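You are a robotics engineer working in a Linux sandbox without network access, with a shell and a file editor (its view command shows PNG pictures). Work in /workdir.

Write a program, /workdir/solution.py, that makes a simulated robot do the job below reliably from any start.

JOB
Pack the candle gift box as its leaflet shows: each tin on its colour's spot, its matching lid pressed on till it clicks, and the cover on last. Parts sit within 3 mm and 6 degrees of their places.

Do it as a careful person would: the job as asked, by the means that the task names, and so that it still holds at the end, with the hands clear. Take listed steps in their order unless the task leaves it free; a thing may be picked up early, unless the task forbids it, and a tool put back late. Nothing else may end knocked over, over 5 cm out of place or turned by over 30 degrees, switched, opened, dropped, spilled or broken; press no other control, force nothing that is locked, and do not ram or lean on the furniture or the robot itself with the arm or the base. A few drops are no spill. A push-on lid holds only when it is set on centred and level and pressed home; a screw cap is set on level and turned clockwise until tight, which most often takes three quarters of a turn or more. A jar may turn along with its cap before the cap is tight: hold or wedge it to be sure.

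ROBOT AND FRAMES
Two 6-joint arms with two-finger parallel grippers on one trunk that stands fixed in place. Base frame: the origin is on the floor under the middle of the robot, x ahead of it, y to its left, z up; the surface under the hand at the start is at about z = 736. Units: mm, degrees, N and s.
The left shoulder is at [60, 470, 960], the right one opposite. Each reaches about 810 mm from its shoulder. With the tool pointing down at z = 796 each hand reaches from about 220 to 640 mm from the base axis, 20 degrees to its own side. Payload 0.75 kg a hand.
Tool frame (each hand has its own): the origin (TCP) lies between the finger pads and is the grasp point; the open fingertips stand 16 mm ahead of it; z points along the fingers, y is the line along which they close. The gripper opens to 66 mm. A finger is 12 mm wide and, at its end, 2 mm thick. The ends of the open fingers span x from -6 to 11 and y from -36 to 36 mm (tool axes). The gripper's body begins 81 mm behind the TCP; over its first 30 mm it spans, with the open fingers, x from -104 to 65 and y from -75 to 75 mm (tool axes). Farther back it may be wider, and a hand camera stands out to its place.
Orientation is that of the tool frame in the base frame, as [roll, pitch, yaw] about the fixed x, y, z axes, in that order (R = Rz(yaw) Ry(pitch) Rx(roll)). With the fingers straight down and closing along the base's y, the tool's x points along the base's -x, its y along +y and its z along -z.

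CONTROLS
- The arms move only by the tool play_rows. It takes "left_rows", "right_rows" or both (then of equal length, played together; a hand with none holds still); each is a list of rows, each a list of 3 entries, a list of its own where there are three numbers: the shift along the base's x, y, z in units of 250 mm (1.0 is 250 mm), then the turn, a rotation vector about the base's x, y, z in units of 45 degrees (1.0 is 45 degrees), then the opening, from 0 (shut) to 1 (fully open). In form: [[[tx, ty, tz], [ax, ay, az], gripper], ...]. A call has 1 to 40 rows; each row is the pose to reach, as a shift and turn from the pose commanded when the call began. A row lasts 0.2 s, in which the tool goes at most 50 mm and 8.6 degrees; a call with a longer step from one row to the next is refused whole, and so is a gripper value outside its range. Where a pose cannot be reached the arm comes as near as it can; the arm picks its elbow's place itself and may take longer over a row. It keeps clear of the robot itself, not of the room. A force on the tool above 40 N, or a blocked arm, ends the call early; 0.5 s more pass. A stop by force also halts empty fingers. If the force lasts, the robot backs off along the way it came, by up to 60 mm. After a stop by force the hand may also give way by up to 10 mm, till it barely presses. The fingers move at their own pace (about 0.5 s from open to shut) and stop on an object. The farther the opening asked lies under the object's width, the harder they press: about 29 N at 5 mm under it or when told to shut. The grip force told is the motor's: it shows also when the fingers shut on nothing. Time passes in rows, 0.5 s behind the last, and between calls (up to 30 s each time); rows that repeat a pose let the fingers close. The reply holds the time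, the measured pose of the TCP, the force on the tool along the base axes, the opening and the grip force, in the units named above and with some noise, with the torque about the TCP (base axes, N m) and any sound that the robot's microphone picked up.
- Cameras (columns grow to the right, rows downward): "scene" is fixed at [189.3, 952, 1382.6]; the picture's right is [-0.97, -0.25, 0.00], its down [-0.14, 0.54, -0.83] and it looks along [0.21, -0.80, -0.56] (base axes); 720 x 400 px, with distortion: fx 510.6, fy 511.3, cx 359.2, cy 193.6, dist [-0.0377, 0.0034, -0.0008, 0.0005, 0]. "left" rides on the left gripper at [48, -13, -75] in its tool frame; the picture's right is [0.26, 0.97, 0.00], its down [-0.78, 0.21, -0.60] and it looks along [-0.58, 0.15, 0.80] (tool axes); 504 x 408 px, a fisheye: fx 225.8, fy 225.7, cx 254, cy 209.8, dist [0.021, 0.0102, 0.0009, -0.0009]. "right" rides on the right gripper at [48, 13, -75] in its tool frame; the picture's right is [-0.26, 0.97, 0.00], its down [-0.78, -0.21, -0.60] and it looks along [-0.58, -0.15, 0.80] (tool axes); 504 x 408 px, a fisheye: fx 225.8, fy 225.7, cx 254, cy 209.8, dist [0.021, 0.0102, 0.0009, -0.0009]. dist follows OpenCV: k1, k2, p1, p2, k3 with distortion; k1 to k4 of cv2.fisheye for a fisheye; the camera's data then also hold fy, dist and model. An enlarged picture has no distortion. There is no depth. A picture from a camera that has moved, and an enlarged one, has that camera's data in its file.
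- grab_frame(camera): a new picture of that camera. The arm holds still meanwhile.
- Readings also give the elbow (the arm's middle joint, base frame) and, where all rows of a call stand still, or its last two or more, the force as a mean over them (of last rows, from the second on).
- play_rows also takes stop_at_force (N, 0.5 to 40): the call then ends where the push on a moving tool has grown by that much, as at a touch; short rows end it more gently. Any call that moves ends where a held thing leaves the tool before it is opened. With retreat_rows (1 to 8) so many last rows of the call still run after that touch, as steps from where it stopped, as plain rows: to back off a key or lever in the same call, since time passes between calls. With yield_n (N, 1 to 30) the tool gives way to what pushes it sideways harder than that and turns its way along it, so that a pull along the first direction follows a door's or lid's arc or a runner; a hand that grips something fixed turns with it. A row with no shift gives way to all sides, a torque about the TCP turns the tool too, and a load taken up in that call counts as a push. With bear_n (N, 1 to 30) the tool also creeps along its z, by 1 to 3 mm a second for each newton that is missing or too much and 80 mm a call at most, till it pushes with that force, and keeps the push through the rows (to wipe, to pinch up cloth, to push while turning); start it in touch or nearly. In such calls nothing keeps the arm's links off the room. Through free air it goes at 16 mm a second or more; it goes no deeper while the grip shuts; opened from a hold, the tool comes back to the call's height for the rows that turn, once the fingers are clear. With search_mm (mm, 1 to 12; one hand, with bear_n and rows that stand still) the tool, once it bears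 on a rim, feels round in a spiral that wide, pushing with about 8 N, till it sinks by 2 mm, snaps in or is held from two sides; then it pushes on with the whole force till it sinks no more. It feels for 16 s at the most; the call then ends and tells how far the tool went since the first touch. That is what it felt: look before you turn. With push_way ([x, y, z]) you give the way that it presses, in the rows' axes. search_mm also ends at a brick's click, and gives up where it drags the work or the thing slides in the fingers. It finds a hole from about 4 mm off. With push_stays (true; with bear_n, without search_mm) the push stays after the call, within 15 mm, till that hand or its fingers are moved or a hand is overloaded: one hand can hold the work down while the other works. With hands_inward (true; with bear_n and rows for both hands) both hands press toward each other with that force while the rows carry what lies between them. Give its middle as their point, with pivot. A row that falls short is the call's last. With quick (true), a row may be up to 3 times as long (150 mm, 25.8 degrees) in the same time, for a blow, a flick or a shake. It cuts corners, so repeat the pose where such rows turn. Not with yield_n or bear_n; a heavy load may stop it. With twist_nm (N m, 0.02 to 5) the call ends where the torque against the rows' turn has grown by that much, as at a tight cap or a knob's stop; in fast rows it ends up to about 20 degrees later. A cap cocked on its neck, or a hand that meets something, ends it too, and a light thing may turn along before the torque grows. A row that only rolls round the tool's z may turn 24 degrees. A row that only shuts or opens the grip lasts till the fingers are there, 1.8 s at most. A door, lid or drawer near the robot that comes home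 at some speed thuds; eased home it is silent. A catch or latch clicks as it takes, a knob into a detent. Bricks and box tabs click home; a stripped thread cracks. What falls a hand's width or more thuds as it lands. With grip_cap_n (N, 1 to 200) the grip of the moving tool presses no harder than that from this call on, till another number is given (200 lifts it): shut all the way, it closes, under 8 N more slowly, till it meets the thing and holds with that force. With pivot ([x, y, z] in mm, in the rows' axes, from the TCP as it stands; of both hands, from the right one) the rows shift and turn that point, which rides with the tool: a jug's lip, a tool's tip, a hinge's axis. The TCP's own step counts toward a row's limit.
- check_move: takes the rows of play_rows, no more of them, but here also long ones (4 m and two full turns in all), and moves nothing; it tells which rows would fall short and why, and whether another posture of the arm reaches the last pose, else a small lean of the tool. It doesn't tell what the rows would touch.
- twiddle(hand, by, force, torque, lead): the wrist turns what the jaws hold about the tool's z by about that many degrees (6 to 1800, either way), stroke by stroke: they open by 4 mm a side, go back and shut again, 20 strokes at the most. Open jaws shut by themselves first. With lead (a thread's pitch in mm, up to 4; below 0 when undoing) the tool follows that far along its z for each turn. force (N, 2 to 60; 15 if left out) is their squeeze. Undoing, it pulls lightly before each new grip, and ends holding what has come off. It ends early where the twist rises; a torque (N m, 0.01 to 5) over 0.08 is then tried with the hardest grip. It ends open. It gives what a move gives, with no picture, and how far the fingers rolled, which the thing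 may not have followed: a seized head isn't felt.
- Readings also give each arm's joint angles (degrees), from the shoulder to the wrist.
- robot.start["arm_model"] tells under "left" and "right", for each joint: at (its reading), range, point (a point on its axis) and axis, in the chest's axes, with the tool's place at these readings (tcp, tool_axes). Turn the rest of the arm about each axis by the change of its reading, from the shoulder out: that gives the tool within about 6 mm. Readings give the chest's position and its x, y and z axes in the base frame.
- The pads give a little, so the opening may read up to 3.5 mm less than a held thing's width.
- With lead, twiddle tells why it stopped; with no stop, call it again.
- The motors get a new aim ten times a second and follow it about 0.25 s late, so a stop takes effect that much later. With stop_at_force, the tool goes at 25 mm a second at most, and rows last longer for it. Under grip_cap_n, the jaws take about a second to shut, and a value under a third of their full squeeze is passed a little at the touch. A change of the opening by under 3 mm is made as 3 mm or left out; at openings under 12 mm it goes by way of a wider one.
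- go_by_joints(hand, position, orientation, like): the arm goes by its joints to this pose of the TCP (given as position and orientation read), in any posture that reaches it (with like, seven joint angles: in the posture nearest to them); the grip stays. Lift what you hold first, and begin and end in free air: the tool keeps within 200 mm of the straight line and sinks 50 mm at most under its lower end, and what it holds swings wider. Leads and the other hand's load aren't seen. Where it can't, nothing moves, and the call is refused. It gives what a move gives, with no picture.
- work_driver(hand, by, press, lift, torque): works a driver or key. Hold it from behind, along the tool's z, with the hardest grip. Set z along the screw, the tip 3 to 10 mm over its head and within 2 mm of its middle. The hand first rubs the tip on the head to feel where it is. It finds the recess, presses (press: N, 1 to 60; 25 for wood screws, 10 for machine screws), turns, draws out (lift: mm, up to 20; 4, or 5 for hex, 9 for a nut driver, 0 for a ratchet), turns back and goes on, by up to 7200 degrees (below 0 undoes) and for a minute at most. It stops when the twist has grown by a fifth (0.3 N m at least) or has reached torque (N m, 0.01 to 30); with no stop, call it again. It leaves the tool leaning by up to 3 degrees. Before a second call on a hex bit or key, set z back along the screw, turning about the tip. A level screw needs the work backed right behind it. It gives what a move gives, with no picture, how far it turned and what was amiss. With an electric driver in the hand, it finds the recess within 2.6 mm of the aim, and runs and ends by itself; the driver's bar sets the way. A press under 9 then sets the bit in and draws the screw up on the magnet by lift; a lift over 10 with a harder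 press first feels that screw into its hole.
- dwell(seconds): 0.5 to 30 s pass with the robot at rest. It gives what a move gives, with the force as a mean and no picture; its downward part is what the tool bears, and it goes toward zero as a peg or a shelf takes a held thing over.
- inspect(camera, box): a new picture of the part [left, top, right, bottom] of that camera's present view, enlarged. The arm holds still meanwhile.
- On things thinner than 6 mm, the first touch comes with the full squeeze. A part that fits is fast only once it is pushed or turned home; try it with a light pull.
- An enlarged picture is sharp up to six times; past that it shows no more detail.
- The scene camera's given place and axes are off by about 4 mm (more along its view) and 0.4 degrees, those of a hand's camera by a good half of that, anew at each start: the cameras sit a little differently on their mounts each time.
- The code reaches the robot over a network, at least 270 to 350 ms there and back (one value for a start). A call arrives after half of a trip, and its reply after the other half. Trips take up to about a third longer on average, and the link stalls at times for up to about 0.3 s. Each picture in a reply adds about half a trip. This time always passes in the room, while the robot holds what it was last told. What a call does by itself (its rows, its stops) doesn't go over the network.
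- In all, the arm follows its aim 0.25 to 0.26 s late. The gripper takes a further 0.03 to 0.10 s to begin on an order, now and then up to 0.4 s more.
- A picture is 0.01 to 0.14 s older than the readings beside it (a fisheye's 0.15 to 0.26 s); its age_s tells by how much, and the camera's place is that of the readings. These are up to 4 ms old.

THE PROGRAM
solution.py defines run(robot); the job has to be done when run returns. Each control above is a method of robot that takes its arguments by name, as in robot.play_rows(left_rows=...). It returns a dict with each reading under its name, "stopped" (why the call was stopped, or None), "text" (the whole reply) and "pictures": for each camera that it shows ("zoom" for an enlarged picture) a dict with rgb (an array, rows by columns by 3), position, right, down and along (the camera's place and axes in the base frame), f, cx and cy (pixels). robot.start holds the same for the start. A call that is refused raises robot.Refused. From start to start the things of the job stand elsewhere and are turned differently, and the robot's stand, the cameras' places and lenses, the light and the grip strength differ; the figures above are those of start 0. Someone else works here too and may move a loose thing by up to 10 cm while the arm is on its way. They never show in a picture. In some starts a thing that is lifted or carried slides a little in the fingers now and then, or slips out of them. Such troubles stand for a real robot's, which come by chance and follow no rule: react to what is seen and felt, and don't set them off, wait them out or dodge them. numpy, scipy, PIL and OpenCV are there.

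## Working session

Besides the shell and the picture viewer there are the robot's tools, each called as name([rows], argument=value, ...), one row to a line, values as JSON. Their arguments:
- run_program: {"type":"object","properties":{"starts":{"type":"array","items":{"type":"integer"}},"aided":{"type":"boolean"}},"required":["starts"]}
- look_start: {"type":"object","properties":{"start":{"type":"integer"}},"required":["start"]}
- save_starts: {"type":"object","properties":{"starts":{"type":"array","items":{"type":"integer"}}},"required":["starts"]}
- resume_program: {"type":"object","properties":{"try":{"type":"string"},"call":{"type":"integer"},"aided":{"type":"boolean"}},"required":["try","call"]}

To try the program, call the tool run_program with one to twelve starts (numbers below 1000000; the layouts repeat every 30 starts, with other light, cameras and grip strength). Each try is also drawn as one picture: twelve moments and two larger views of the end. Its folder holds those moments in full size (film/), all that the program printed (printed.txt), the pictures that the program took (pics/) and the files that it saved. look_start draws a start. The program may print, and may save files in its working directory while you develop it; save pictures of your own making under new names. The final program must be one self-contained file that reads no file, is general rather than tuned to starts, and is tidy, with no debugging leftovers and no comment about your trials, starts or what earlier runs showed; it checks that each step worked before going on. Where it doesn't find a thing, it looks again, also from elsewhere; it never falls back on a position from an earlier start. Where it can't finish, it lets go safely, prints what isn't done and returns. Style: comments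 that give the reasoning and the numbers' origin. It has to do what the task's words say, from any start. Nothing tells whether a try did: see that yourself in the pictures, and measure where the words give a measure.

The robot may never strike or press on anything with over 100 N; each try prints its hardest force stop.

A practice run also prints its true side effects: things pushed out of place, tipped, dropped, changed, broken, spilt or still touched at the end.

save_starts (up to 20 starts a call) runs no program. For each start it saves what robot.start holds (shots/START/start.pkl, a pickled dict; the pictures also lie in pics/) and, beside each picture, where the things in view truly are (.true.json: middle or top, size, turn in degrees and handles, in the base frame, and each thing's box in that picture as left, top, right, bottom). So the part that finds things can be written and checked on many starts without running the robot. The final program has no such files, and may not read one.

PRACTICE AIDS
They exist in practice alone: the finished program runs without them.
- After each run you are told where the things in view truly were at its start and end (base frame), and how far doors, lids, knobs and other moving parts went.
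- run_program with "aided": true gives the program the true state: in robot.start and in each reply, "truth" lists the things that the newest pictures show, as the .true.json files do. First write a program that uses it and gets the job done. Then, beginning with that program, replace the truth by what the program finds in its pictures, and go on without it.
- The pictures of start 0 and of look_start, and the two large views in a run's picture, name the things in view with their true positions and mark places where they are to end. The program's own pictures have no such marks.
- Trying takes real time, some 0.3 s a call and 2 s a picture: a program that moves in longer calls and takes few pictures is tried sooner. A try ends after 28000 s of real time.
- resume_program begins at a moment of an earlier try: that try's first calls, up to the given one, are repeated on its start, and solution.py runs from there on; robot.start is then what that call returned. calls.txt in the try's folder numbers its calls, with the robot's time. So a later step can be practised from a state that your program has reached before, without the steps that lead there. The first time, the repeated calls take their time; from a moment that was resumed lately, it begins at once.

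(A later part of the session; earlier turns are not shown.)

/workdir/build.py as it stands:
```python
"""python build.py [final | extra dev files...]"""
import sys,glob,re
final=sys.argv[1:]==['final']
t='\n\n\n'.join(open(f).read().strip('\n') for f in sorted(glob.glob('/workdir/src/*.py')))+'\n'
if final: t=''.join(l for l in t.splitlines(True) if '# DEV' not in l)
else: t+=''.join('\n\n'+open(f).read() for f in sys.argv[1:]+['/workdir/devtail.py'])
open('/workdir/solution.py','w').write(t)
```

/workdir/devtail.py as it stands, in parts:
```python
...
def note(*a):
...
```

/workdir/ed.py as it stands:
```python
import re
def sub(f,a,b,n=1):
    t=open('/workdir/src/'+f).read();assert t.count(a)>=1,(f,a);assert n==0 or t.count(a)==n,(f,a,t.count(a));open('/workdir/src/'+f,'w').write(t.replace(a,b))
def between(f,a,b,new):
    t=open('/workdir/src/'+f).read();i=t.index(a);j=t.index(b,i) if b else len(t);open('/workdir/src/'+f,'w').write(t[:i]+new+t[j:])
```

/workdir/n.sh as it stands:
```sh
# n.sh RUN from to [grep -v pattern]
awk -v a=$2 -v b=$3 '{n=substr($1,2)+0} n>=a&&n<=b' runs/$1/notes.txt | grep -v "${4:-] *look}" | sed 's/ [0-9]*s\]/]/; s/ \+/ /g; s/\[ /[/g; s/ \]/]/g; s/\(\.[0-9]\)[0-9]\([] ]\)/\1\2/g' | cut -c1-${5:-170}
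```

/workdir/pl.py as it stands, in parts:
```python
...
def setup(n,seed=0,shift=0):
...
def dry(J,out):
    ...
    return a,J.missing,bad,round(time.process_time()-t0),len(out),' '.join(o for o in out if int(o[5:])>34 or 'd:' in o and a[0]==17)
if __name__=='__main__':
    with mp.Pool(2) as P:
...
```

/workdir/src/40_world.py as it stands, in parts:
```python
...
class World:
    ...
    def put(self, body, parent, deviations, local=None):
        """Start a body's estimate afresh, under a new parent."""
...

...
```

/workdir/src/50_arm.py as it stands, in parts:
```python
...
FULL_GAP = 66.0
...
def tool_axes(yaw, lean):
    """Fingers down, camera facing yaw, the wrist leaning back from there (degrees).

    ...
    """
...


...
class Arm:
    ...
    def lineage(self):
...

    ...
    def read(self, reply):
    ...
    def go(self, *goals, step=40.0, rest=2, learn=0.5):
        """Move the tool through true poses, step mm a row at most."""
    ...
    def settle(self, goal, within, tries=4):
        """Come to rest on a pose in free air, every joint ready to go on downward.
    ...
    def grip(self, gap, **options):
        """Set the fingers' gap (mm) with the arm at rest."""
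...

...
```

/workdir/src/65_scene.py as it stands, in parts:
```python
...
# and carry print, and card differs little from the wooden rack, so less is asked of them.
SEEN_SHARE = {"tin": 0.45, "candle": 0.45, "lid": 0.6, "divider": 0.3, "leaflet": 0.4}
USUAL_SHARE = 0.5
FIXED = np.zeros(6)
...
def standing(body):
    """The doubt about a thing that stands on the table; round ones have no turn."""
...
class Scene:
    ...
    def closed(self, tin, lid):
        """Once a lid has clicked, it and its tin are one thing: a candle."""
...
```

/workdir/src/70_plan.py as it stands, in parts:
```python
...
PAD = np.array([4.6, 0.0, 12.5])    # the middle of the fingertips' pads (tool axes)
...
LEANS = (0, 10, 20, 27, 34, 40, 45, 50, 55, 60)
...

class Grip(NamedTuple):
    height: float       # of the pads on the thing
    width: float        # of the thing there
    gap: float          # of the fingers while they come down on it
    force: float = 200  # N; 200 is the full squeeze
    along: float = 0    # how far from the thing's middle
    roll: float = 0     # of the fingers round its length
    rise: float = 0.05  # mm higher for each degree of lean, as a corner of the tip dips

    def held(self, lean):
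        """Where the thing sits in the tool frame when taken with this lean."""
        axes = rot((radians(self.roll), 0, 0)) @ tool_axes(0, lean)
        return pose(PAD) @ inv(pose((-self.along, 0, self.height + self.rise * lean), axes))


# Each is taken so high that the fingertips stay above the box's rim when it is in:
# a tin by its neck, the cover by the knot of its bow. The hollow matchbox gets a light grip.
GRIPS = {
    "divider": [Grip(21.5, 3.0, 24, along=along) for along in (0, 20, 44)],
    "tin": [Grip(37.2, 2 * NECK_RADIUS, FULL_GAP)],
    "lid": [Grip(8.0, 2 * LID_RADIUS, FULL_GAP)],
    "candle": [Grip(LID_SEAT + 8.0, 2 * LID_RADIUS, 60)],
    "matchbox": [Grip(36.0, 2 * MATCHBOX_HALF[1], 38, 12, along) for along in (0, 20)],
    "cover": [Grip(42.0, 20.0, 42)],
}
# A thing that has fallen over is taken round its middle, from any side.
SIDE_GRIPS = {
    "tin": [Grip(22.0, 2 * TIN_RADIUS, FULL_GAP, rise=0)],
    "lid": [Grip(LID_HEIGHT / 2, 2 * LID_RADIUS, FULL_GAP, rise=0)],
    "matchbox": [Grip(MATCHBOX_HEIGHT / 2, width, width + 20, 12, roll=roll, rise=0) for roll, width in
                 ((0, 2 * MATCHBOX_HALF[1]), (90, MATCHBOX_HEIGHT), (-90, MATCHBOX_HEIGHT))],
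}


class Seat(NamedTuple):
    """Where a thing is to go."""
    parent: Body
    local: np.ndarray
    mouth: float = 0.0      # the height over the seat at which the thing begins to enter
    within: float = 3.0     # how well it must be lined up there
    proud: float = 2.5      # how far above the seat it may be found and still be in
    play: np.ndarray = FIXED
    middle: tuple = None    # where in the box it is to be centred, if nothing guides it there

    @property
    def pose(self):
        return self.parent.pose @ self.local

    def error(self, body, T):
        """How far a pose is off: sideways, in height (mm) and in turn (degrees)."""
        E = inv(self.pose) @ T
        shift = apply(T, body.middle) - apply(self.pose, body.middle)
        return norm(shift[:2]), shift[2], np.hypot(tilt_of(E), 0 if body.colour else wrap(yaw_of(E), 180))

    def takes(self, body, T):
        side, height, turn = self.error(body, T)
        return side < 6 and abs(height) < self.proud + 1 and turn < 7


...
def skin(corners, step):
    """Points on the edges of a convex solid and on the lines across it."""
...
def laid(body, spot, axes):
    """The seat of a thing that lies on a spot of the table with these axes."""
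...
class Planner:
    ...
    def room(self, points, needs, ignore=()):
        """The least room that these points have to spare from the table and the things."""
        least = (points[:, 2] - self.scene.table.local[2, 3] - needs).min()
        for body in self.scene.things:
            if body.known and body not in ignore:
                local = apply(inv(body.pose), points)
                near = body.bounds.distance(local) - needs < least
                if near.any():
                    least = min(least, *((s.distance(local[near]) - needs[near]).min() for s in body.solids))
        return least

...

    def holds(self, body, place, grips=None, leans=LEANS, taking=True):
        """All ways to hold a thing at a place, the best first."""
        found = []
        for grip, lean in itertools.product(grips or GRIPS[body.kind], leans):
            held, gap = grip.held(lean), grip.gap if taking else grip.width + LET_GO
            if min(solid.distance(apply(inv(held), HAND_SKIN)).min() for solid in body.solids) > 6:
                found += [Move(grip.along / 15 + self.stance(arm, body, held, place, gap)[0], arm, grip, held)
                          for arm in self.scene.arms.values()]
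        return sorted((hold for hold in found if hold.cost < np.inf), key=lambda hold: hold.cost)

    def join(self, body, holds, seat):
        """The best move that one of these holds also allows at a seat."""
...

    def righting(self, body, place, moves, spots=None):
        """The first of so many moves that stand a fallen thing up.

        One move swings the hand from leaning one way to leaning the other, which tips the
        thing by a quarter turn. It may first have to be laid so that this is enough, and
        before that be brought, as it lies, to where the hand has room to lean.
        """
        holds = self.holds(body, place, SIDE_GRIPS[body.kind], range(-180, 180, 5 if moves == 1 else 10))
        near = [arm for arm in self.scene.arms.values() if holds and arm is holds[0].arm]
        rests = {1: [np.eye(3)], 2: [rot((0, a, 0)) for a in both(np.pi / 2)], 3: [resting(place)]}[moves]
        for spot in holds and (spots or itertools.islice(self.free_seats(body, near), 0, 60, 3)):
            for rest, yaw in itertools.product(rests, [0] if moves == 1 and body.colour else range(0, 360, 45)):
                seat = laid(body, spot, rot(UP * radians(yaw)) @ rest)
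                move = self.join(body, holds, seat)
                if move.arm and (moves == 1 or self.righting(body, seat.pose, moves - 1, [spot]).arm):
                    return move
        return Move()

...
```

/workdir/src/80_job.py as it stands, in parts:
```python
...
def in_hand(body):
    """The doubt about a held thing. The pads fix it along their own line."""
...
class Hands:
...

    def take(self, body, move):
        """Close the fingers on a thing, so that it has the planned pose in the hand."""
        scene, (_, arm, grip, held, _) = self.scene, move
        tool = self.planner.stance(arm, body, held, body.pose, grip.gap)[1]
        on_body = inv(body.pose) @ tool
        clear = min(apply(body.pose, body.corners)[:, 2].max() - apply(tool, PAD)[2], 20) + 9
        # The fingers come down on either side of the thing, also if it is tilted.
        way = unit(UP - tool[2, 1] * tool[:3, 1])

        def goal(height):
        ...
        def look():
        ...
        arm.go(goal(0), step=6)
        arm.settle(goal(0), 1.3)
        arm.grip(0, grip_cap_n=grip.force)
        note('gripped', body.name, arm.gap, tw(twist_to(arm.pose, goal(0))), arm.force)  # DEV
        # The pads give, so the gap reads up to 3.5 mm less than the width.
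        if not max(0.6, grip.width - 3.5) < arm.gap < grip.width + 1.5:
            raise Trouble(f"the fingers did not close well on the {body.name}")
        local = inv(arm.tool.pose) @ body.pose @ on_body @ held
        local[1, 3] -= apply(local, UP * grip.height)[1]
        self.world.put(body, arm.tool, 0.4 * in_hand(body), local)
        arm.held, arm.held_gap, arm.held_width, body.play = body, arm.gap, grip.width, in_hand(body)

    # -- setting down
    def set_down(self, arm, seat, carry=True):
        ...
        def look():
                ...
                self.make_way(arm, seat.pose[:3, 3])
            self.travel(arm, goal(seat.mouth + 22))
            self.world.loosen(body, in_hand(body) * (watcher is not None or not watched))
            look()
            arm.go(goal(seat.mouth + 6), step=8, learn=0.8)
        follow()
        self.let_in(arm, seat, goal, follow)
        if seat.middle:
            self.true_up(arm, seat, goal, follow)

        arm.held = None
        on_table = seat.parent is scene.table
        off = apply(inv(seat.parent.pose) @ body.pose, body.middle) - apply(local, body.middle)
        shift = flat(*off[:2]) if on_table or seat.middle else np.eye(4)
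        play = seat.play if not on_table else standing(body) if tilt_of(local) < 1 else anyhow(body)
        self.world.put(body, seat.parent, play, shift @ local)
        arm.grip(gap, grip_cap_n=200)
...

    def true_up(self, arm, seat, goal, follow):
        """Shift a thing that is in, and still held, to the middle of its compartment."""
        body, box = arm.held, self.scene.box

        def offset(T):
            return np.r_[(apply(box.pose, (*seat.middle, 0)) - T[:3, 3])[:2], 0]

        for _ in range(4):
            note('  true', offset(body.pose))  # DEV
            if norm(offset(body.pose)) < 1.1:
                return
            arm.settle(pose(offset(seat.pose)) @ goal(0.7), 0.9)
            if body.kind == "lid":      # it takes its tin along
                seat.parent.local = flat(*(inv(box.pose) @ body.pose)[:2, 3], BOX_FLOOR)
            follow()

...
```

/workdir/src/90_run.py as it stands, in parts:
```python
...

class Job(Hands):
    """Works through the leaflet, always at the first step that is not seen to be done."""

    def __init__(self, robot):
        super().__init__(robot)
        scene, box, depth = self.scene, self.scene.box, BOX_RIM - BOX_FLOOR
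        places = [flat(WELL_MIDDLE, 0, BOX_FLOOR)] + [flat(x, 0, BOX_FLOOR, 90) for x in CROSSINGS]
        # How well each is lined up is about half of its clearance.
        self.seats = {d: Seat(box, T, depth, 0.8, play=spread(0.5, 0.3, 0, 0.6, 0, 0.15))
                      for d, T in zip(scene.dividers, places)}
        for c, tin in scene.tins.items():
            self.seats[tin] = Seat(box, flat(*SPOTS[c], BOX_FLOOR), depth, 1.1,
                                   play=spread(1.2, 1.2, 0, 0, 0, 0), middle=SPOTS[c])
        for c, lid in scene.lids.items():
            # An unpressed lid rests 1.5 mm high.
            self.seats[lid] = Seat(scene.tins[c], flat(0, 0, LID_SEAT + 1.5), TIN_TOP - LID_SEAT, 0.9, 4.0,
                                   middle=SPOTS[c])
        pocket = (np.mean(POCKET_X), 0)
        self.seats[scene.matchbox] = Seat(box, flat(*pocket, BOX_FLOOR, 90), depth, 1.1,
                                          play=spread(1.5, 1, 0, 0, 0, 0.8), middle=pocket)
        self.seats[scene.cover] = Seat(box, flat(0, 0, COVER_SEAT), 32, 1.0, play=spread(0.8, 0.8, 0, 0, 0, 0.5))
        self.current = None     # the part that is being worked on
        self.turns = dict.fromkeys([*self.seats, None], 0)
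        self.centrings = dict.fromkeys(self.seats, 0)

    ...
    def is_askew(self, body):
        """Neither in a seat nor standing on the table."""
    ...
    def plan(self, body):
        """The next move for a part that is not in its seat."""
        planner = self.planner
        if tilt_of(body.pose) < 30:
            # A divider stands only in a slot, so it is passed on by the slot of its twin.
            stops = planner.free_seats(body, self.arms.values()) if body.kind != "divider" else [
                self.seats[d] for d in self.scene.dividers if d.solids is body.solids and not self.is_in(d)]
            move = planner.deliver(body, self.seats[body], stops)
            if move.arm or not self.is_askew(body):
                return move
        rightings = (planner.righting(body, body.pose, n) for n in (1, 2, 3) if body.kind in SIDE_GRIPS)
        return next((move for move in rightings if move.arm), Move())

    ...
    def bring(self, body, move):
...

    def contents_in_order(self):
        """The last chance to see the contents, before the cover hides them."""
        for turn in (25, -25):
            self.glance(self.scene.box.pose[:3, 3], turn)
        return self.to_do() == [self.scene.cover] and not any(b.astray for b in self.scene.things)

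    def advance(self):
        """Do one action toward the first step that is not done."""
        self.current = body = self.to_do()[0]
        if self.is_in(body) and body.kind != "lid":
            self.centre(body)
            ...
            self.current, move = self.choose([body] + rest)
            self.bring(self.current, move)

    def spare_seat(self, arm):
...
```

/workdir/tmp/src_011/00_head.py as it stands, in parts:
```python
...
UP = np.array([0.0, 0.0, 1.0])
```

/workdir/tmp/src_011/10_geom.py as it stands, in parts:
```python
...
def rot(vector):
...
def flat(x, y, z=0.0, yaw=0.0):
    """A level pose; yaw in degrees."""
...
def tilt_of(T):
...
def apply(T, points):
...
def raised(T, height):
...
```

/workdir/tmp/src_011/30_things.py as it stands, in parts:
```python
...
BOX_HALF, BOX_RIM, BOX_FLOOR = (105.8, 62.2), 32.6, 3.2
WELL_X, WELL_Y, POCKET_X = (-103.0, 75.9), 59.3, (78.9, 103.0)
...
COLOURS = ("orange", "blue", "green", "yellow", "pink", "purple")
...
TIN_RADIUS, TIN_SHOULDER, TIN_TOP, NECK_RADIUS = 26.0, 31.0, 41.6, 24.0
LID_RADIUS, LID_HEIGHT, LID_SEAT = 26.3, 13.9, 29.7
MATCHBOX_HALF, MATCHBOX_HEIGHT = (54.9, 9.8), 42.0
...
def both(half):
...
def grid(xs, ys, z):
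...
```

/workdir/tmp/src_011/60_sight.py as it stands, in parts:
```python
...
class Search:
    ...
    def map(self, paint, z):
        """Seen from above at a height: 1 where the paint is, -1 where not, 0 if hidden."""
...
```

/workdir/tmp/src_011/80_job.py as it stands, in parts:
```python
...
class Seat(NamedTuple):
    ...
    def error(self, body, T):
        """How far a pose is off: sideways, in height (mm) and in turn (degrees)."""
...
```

View /workdir/shots/17/pics/000_scene.png

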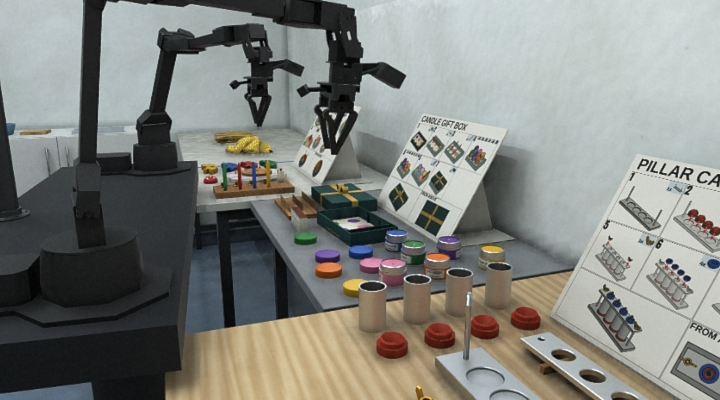

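```bash
cd /workdir && python - <<'E'
from ed import *
between('70_plan.py','class Grip','class Seat','''class Grip(NamedTuple):
    point: tuple            # of the thing, between the pads
    width: float            # of the thing there
    gap: float              # of the fingers while they come down on it
    force: float = 200      # N; 200 is the full squeeze
    turn: tuple = (0, 0, 0)     # of the hand, from closing along the thing's y (degrees)
    rise: float = 0.05      # mm higher for each degree of lean, as a corner of the tip dips

    def held(self, lean):
        """Where the thing sits in the tool frame when taken with this lean."""
        axes = rot(radians(self.turn)) @ tool_axes(0, lean)
        return pose(PAD) @ inv(pose(self.point + UP * self.rise * lean, axes))


# Each is taken so high that the fingertips stay above the box's rim when it is in:
# a tin by its neck, the cover by the knot of its bow. The hollow matchbox gets a light grip.
GRIPS = {
    "divider": [Grip((-x, 0, 21.5), 3.0, 24) for x in (0, 20, 37)],
    "tin": [Grip((0, 0, 37.2), 2 * NECK_RADIUS, FULL_GAP)],
    "lid": [Grip((0, 0, 8.0), 2 * LID_RADIUS, FULL_GAP)],
    "candle": [Grip((0, 0, LID_SEAT + 8.0), 2 * LID_RADIUS, 60)],
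    "matchbox": [Grip((-x, 0, 36.0), 2 * MATCHBOX_HALF[1], 38, 12) for x in (0, 20)],
    "cover": [Grip((0, 0, 42.0), 20.0, 42)],
}
WALL_GRIPS = [Grip((0, y, BOX_RIM - 6), 3.0, 20) for y in both(WELL_Y + 1.5)]
# A thing that has fallen over is taken round its middle, from any side.
SIDE_GRIPS = {
    "tin": [Grip((0, 0, 22.0), 2 * TIN_RADIUS, FULL_GAP, rise=0)],
    "lid": [Grip((0, 0, LID_HEIGHT / 2), 2 * LID_RADIUS, FULL_GAP, rise=0)],
    "matchbox": [Grip((0, 0, MATCHBOX_HEIGHT / 2), width, width + 20, 12, (roll, 0, 0), 0) for roll, width in
                 ((0, 2 * MATCHBOX_HALF[1]), (90, MATCHBOX_HEIGHT), (-90, MATCHBOX_HEIGHT))],
}


''')
sub('70_plan.py','grip.along / 15','abs(grip.point[0]) / 15')
sub('80_job.py','''    def take(self, body, move):
        """Close the fingers on a thing, so that it has the planned pose in the hand."""''','''    def clasp(self, body, move):
        """Close the fingers on a thing as planned; gives its pose in the hand."""''')
sub('80_job.py','''        local[1, 3] -= apply(local, UP * grip.height)[1]
        self.world.put(body, arm.tool, 0.4 * in_hand(body), local)
        arm.held, arm.held_gap, arm.held_width, body.play = body, arm.gap, grip.width, in_hand(body)
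''','''        local[1, 3] -= apply(local, grip.point)[1]
        return local

    def take(self, body, move):
        arm = move.arm
        self.world.put(body, arm.tool, 0.4 * in_hand(body), self.clasp(body, move))
        arm.held, arm.held_gap, arm.held_width, body.play = body, arm.gap, move.grip.width, in_hand(body)

    def slide(self, body, move):
        """Draw a thing over the table to a seat near by."""
        arm = move.arm
        local = self.clasp(body, move)
        body.astray = True
        arm.go(raised(move.seat.pose @ inv(local), 0.5), step=5, learn=0)
        self.world.put(body, self.scene.table, standing(body), move.seat.local)
        arm.grip(move.grip.gap)
        arm.go(raised(arm.pose, 40), step=10, learn=0)
        arm.grip(FULL_GAP)
        self.scene.look(arm)
''')
sub('90_run.py','''    def contents_in_order(self):''','''    def draw_box(self, body, cost):
        """Draw the box nearer, once, if that makes a hard move much easier; tells if it did."""
        scene, planner, box = self.scene, self.planner, self.scene.box
        contents, start = [b for b in scene.things if box in b.lineage()], box.local
        for distance in DRAWS:
            seat = Seat(scene.table, flat(-distance, 0) @ start)
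            if planner.room(apply(seat.pose, skin(grid(*map(both, BOX_HALF), 10), 8)), 5, contents) > 0:
                box.local = seat.local
                easier = self.plan(body).cost < cost - 8
                box.local = start
                move = planner.join(box, planner.holds(box, box.pose, WALL_GRIPS), seat)
                if easier and move.arm:
                    note('DRAW', distance, move.cost)  # DEV
                    self.drawn = True
                    self.slide(box, move)
                    return True
        return False

    def contents_in_order(self):''')
sub('90_run.py','''            self.bring(self.current, move)
''','''            if move.cost < 20 or self.drawn or not self.draw_box(self.current, move.cost):
                self.bring(self.current, move)
''')
sub('90_run.py','''        self.turns = dict''','''        self.drawn = False
        self.turns = dict''')
sub('90_run.py','''

class Job''','''DRAWS = (36, 24, 14)    # mm; well short of the 5 cm by which a thing may end out of place


class Job''')
sub('70_plan.py','''        least = (points[:, 2]''','''        needs = needs + np.zeros(len(points))
        least = (points[:, 2]''')
t=open('pl.py').read().replace("    J.take,","    def slide(b,m): J.world.put(b,J.scene.table,FIXED,m.seat.local);out.append(f'Bod:{m.arm.hand[0]}{180-tilt_of(m.held):.0f}')\n    J.slide=slide;J.take,");open('pl.py','w').write(t)
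E
cat > pl2.py <<'E'
"""righting plans for random fallen things"""
from pl import *
def fall(a):
    n,seed,kind,tilt=a;DEV['save']=True;J=setup(n,seed);S=J.scene;P=J.planner;rg=J.rg;out=[];dry(J,out)
    c=COLOURS[rg.integers(6)];b={'tin':S.tins[c],'lid':S.lids[c],'matchbox':S.matchbox}[kind]
    for o in list(J.seats):
        if o is b: break
        J.world.put(o,J.seats[o].parent,FIXED,J.seats[o].local)
        if o.kind=='lid': S.closed(o.parent,o)
    while 1:
        u=rg.random();p=u*b.pose[:2,3]+(1-u)*S.box.pose[:2,3]+rg.normal(size=2)*45
        s=laid(b,Seat(S.table,flat(*p)),rot(UP*rg.random()*7)@rot((radians(tilt),0,0)))
        pts=apply(s.pose,np.vstack([b.corners,b.middle]));pts[:,2]=np.maximum(pts[:,2],S.table.local[2,3]+8)
        if P.room(pts,0,[b])>1 and S.box.bounds.distance(apply(inv(S.box.pose),pts)).min()>0: break
    J.world.put(b,S.table,FIXED,s.local);t0=time.process_time();st=[]
    for k in range(5):
        m=J.plan(b)
        if not m.arm: break
        J.bring(b,m);st.append(f'{m.arm.hand[0]}{180-tilt_of(m.held):.0f}>{tilt_of(b.pose):.0f}c{m.cost:.0f}')
        if not J.is_askew(b): break
    return not J.is_askew(b),a[:2],p.round(),round(time.process_time()-t0),st
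if __name__=='__main__':
    with mp.Pool(2) as Q: R=Q.map(fall,[(n%20,n,sys.argv[1],int(sys.argv[2])) for n in range(int(sys.argv[3]))],1)
    print(sys.argv[1:],'ok',sum(r[0] for r in R),'steps',np.bincount([len(r[4]) for r in R]),'tmax',max(r[3] for r in R),[' '.join(r[4]) for r in R[:8]],'fails',[r[1:] for r in R if not r[0]][:8])
E
python pl.py '[(17,s,7) for s in range(4)]' v 2>&1 | tail -22; time python pl2.py tin 90 40 2>&1 | tail
```

```text
(17, 0, 7) [] [] 11 22 lod:l34 Bod:r27 fid:l27 fid:r34 sed:l27 yet:r45 put:l40
(17, 1, 7) [] [] 10 22 lod:l34 Bod:r27 fid:l20 fid:r34 sed:l20 yet:r40
(17, 2, 7) [] [] 9 22 lod:l34 Bod:r27 fid:l27 fid:r34 sed:l27 yet:r45
(17, 3, 7) [] [] 9 22 lod:l34 Bod:r34 fid:l20 fid:r34 sed:l20 yet:r45
['tin', '90', '40'] ok 36 steps [ 4 17 19] tmax 8 ['r50>0c30', 'r90>90c3 r45>0c10', 'r90>90c2 r40>0c10', 'r45>0c10', 'l35>0c28', '', 'r45>0c15', 'r100>90c3 r45>0c21'] fails [((5, 5), array([596., -18.]), 0, []), ((11, 11), array([602.,   7.]), 0, []), ((13, 13), array([ 717., -127.]), 0, []), ((5, 25), array([570., -30.]), 1, [])]
real	0m33.255s
user	1m5.079s
sys	0m0.151s
```

```bash
cd /workdir && python - <<'E'
from ed import *
sub('70_plan.py','''as a corner of the tip dips
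''','''as a corner of the tip dips
    leans: tuple = LEANS
''')
between('70_plan.py','# A thing that has fallen over','class Seat','''

def side_grip(height, width, force=200, roll=0, leans=range(-180, 180, 5)):
    return Grip((0, 0, height), width, min(width + 20, FULL_GAP), force, (roll, 0, 0), 0, leans)


# A thing that has fallen over is taken round its middle, from any side; a tin also by its ends.
SIDE_GRIPS = {
    "tin": [side_grip(22, 2 * TIN_RADIUS)] + [side_grip(TIN_TOP / 2, TIN_TOP, 12, r, [0]) for r in both(90)],
    "lid": [side_grip(LID_HEIGHT / 2, 2 * LID_RADIUS)],
    "matchbox": [side_grip(21, 2 * MATCHBOX_HALF[1], 12)] + [side_grip(21, MATCHBOX_HEIGHT, 12, r) for r in both(90)],
}


''')
sub('70_plan.py','grips=None, leans=LEANS, taking','grips=None, taking')
sub('70_plan.py','itertools.product(grips or GRIPS[body.kind], leans):','((g, lean) for g in grips or GRIPS[body.kind] for lean in g.leans):')
sub('70_plan.py',', range(-180, 180, 5 if moves == 1 else 10))',')')
sub('70_plan.py','moves, spots=None','moves, limit, spots=None')
sub('70_plan.py','if move.arm and (moves == 1 or self.righting(body, seat.pose, moves - 1, [spot]).arm):','if move.cost < limit and (moves == 1 or self.righting(body, seat.pose, moves - 1, 16, [spot]).arm):')
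sub('70_plan.py','''        holds = self.holds(body, place, SIDE_GRIPS[body.kind])''','''        holds = [hold for hold in self.holds(body, place, SIDE_GRIPS[body.kind]) if hold.cost < limit]''')
sub('90_run.py','''(planner.righting(body, body.pose, n) for n in (1, 2, 3) if body.kind in SIDE_GRIPS)''','''(planner.righting(body, body.pose, moves, limit)
                     for limit in (16, np.inf) for moves in (1, 2, 3) if body.kind in SIDE_GRIPS)''')
E
time (python pl2.py tin 90 40;python pl2.py tin 180 12;timeout 200 python pl2.py lid 180 12;timeout 200 python pl2.py matchbox 90 12) 2>&1 | tail
```

```text
['tin', '90', '40'] ok 36 steps [ 4 11 25] tmax 12 ['r50>0c30', 'r90>90c1 r45>0c10', 'r90>90c0 r40>0c10', 'r45>0c10', 'r90>90c1 r45>0c10', '', 'r45>0c15', 'r80>90c7 r40>0c11'] fails [((5, 5), array([596., -18.]), 1, []), ((11, 11), array([602.,   7.]), 1, []), ((13, 13), array([ 717., -127.]), 1, []), ((5, 25), array([570., -30.]), 2, [])]
['tin', '180', '12'] ok 9 steps [3 0 7 2] tmax 112 ['r125>90c11 r45>0c10', 'r135>90c10 r45>0c10', 'r130>90c15 r40>0c13', 'r130>90c10 r45>0c10', 'r130>90c10 r45>0c10', '', 'r175>180c0 r140>90c12 r55>0c16', 'r135>180c10 l140>90c15 l50>0c15'] fails [((5, 5), array([596., -18.]), 2, []), ((8, 8), array([ 540., -113.]), 112, []), ((11, 11), array([602.,   7.]), 2, [])]
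['lid', '180', '12'] ok 12 steps [ 0  0 12] tmax 51 ['l140>90c16 l45>0c12', 'r135>90c11 r35>0c11', 'l145>90c15 r40>0c15', 'r135>90c12 r35>0c11', 'r135>90c11 r35>0c11', 'r135>90c16 r35>0c12', 'r135>90c16 r35>0c12', 'r135>90c12 r35>0c11'] fails []
['matchbox', '90', '12'] ok 12 steps [ 0  0 12] tmax 4 ['l90>90c10 l40>0c15', 'l90>90c16 l30>0c12', 'l90>90c10 l45>0c10', 'l90>90c12 l40>0c10', 'l90>90c10 l50>0c11', 'l90>90c10 l45>0c10', 'l90>90c11 l30>0c12', 'l90>90c12 l35>0c12'] fails []
real	4m36.505s
user	8m1.440s
sys	0m0.410s
```

```bash
cd /workdir && bash n.sh 013_start0 24 75 | grep -v settle | cut -c1-140 | head -40; echo; bash n.sh 013_start0 598 611 | cut -c1-140; bash n.sh 013_start0 680 690 xx | cut -c1-170
```

```text
[26] MOVE long divider 1.2 left 0.00
[32] gripped long divider 1.4 [1.6 -0.9 1.3 -0.0 -0.2 0.2] [-0.7 -0.1 1.7]
[36] peer (189, 0.87) (738, 0.95) off [-0.3 -3.5 48.1 -0.2 0.2 -0.0]
[37] own (87, 0.81) (515, 0.93) off [0.1 -3.9 48.7 -0.0 0.2 -0.1] slid [0.5 -0. -0.2 -0.2 0.0 0.4] 1.4 [-5.1 3.9 0.4]
[39] peer (194, 0.73) (680, 0.96) off [-0.2 0.8 36.8 0.1 -0.1 0.0]
[40] own (86, 0.81) (517, 0.93) off [-0.0 0.8 37.1 0.0 -0.2 0.0] slid [0.5 0.0 -0.2 -0.2 -0.0 0.4] 1.4 [-4.9 3.9 0.4]
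[44] down 20.4 short 0.5 [-0.9 -0.8 0.8]
[45] down 11.4 short 1.3 [-0.7 -1. 0.7]
[46] down -1.5 short 1.4 [-4.8 3.2 6.7]
[47] peer (158, 0.96) (681, 0.93) off [-0.6 -0.2 -0.1 -0.4 -0.0 -0.]
[48] own (87, 0.74) (404, 0.95) off [-0.7 -0.3 -0.1 -0.7 0. -0.0] slid [0.6 0.0 -0.0 0.0 -0.2 0.3] 1.4 [-4.8 3.2 6.7]
[52] peer (160, 0.91) (763, 0.93) off [-0.1 -0.2 0. 0.3 0. 0.0]
[53] own (158, 0.62) (736, 0.93) off [-0.0 -0.2 -0. 0.4 -0. 0.0] slid None 66.1 [2.1 -1.6 -1.2]
[53] gauge (162, 0.95) [0.0 -0.0 0.0 0.1 0.0 0.0]
[53] placed long divider [0.3 -0. 0.4]
[53] MOVE first short divider 2.4 left 10.00
[55] REFIT [('rack', (351, 0.18), (350, 0.83))]
[55] REFIT [('first short divider', (80, 0.03), (84, 0.42)), ('second short divider', (84, 0.15), (72, 0.91))]
[60] gripped first short divider 1.4 [0.2 -0.1 -0.4 -0. -0.4 -0.4] [-1.8 0.6 2.5]
[64] peer (131, 0.65) (645, 0.91) off [-4.8 2.0 49.8 0.3 0.7 0.2]
[65] own (48, 0.68) (632, 0.93) off [-4.4 3.1 49.8 0.1 0.7 0.3] slid [2.3 0.0 -0.8 -0.1 0.2 -0.3] 1.4 [-3.5 1.8 0.3]
[67] peer (131, 0.78) (643, 0.93) off [0.4 -1.0 36.4 -0.2 -0.0 0.3]
[68] own (47, 0.74) (647, 0.94) off [0.4 -0.7 36.3 -0.4 -0.0 0.3] slid [2.4 0.1 -0.5 0.0 0.1 -0.5] 1.4 [-3.8 2.8 2.]
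[74] down 20.4 short 1.9 [-1.9 1.7 0.5]
[75] down 11.4 short 3.8 [1.6 -0.4 2.4]

[600] own (65, 0.67) (45, 0.95) off [4.5 4.1 36.3 0.1 -0.3 0.5] slid [0.3 -0.1 -0.1 0.1 0.5 -0.] 51.6 [0.6 -1.3 0.8]
[602] own (65, 0.98) (15, 0.53) off [-0.9 0.8 15.2 -0.3 -0.8 -0.0] slid [0.2 -0.0 -0.0 0.3 -0.0 -0.] 51.6 [2.5 -2. 0.]
[602] settle 0 [0.0 -1.5 -1.3 0.8 0.2 0.0]
[603] settle 1 [-2.3 -2.0 -4.2 0.3 0.3 -0.2]
[604] settle 2 [1.3 0.0 -0.7 0.0 -0.0 -0.2]
[605] settle 3 [0.1 0.7 -2.9 0. -0.2 -0.3]
[606] settle 4 [0.7 0.1 0.7 -0.0 -0.4 -0.0]
[607] down 0.7 short 2.2 [1. 0.2 0.7]
[608] shove 0.3 [-2.1 1.4 4.3]
[609] own (65, 0.78) (17, 0.35) off [0.2 -0.3 0.3 -0.4 2.2 -0.1] slid [0.5 -0.0 0.0 0.8 2.0 0.] 51.6 [-2.1 1.4 4.3]
[609] true [-0.0 1.1 0.]
[609] settle 0 [-0.6 1.7 0.5 -1.4 -1.7 0.1]
[610] settle 1 [-3.3 1.2 -9. 0.6 0.5 -0.1]
[610] TROUBLE something is in the left hand's way
[681] look left 0.2s jump [-0.2 0.1 -0.5 0. 0. 0.] err [-11.4 5.7] spread 0.8 dz -0.1 missed []
[681] own (115, 0.83) (256, 0.69) off [-0.7 -0.1 -0. 0. 0. -0.1] slid None 66.1 [0.2 -0.3 -1.9]
[681] gauge (114, 0.82) [-0.0 -0.0 0.6 0.0 -0.1 -0.0]
[681] placed matchbox [0.7 -0. 0.1]
[683] look left 0.2s jump [0.2 -0. -0.2 0. 0. -0.] err [-11.3 5.8] spread 0.9 dz -0.2 missed []
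[685] look left 0.4s jump [-0.6 -0.3 0.3 -0.1 0. 0.] err [-11.2 6.1] spread 0.8 dz -0.2 missed [('matchbox', 44, 0.48)]
[685] FIND matchbox [519.1 94.8 760.0]
[687] look left 0.2s jump [0.3 0.5 -0.1 0.1 0. -0.] err [-11.4 6.2] spread 0.8 dz -0.2 missed []
[689] look left 0.2s jump [0.2 0.2 0. 0. -0. -0.] err [-11.6 6.1] spread 1.1 dz -0.2 missed []
```

```bash
cd /workdir && python - <<'E'
from ed import *
between('80_job.py','    def true_up(','            if body.kind == "lid":','''    def true_up(self, arm, seat, follow):
        """Shift a thing that is in, and still held, to the middle of its compartment."""
        body, box = arm.held, self.scene.box
        for _ in range(4):
            offset = (apply(box.pose, (*seat.middle, 0)) - apply(body.pose, body.middle))[:2]
            note('  true', offset)  # DEV
            if norm(offset) < 1.1:
                return
            arm.settle(flat(*offset, 0.5 - seat.error(body, body.pose)[1]) @ arm.pose, 0.9)
''')
sub('80_job.py','self.true_up(arm, seat, goal, follow)','self.true_up(arm, seat, follow)')
sub('65_scene.py','"divider": 0.3,','"divider": 0.3, "matchbox": 0.42,')
E
python build.py; python -c "import solution"
```

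```text
(no output)
```

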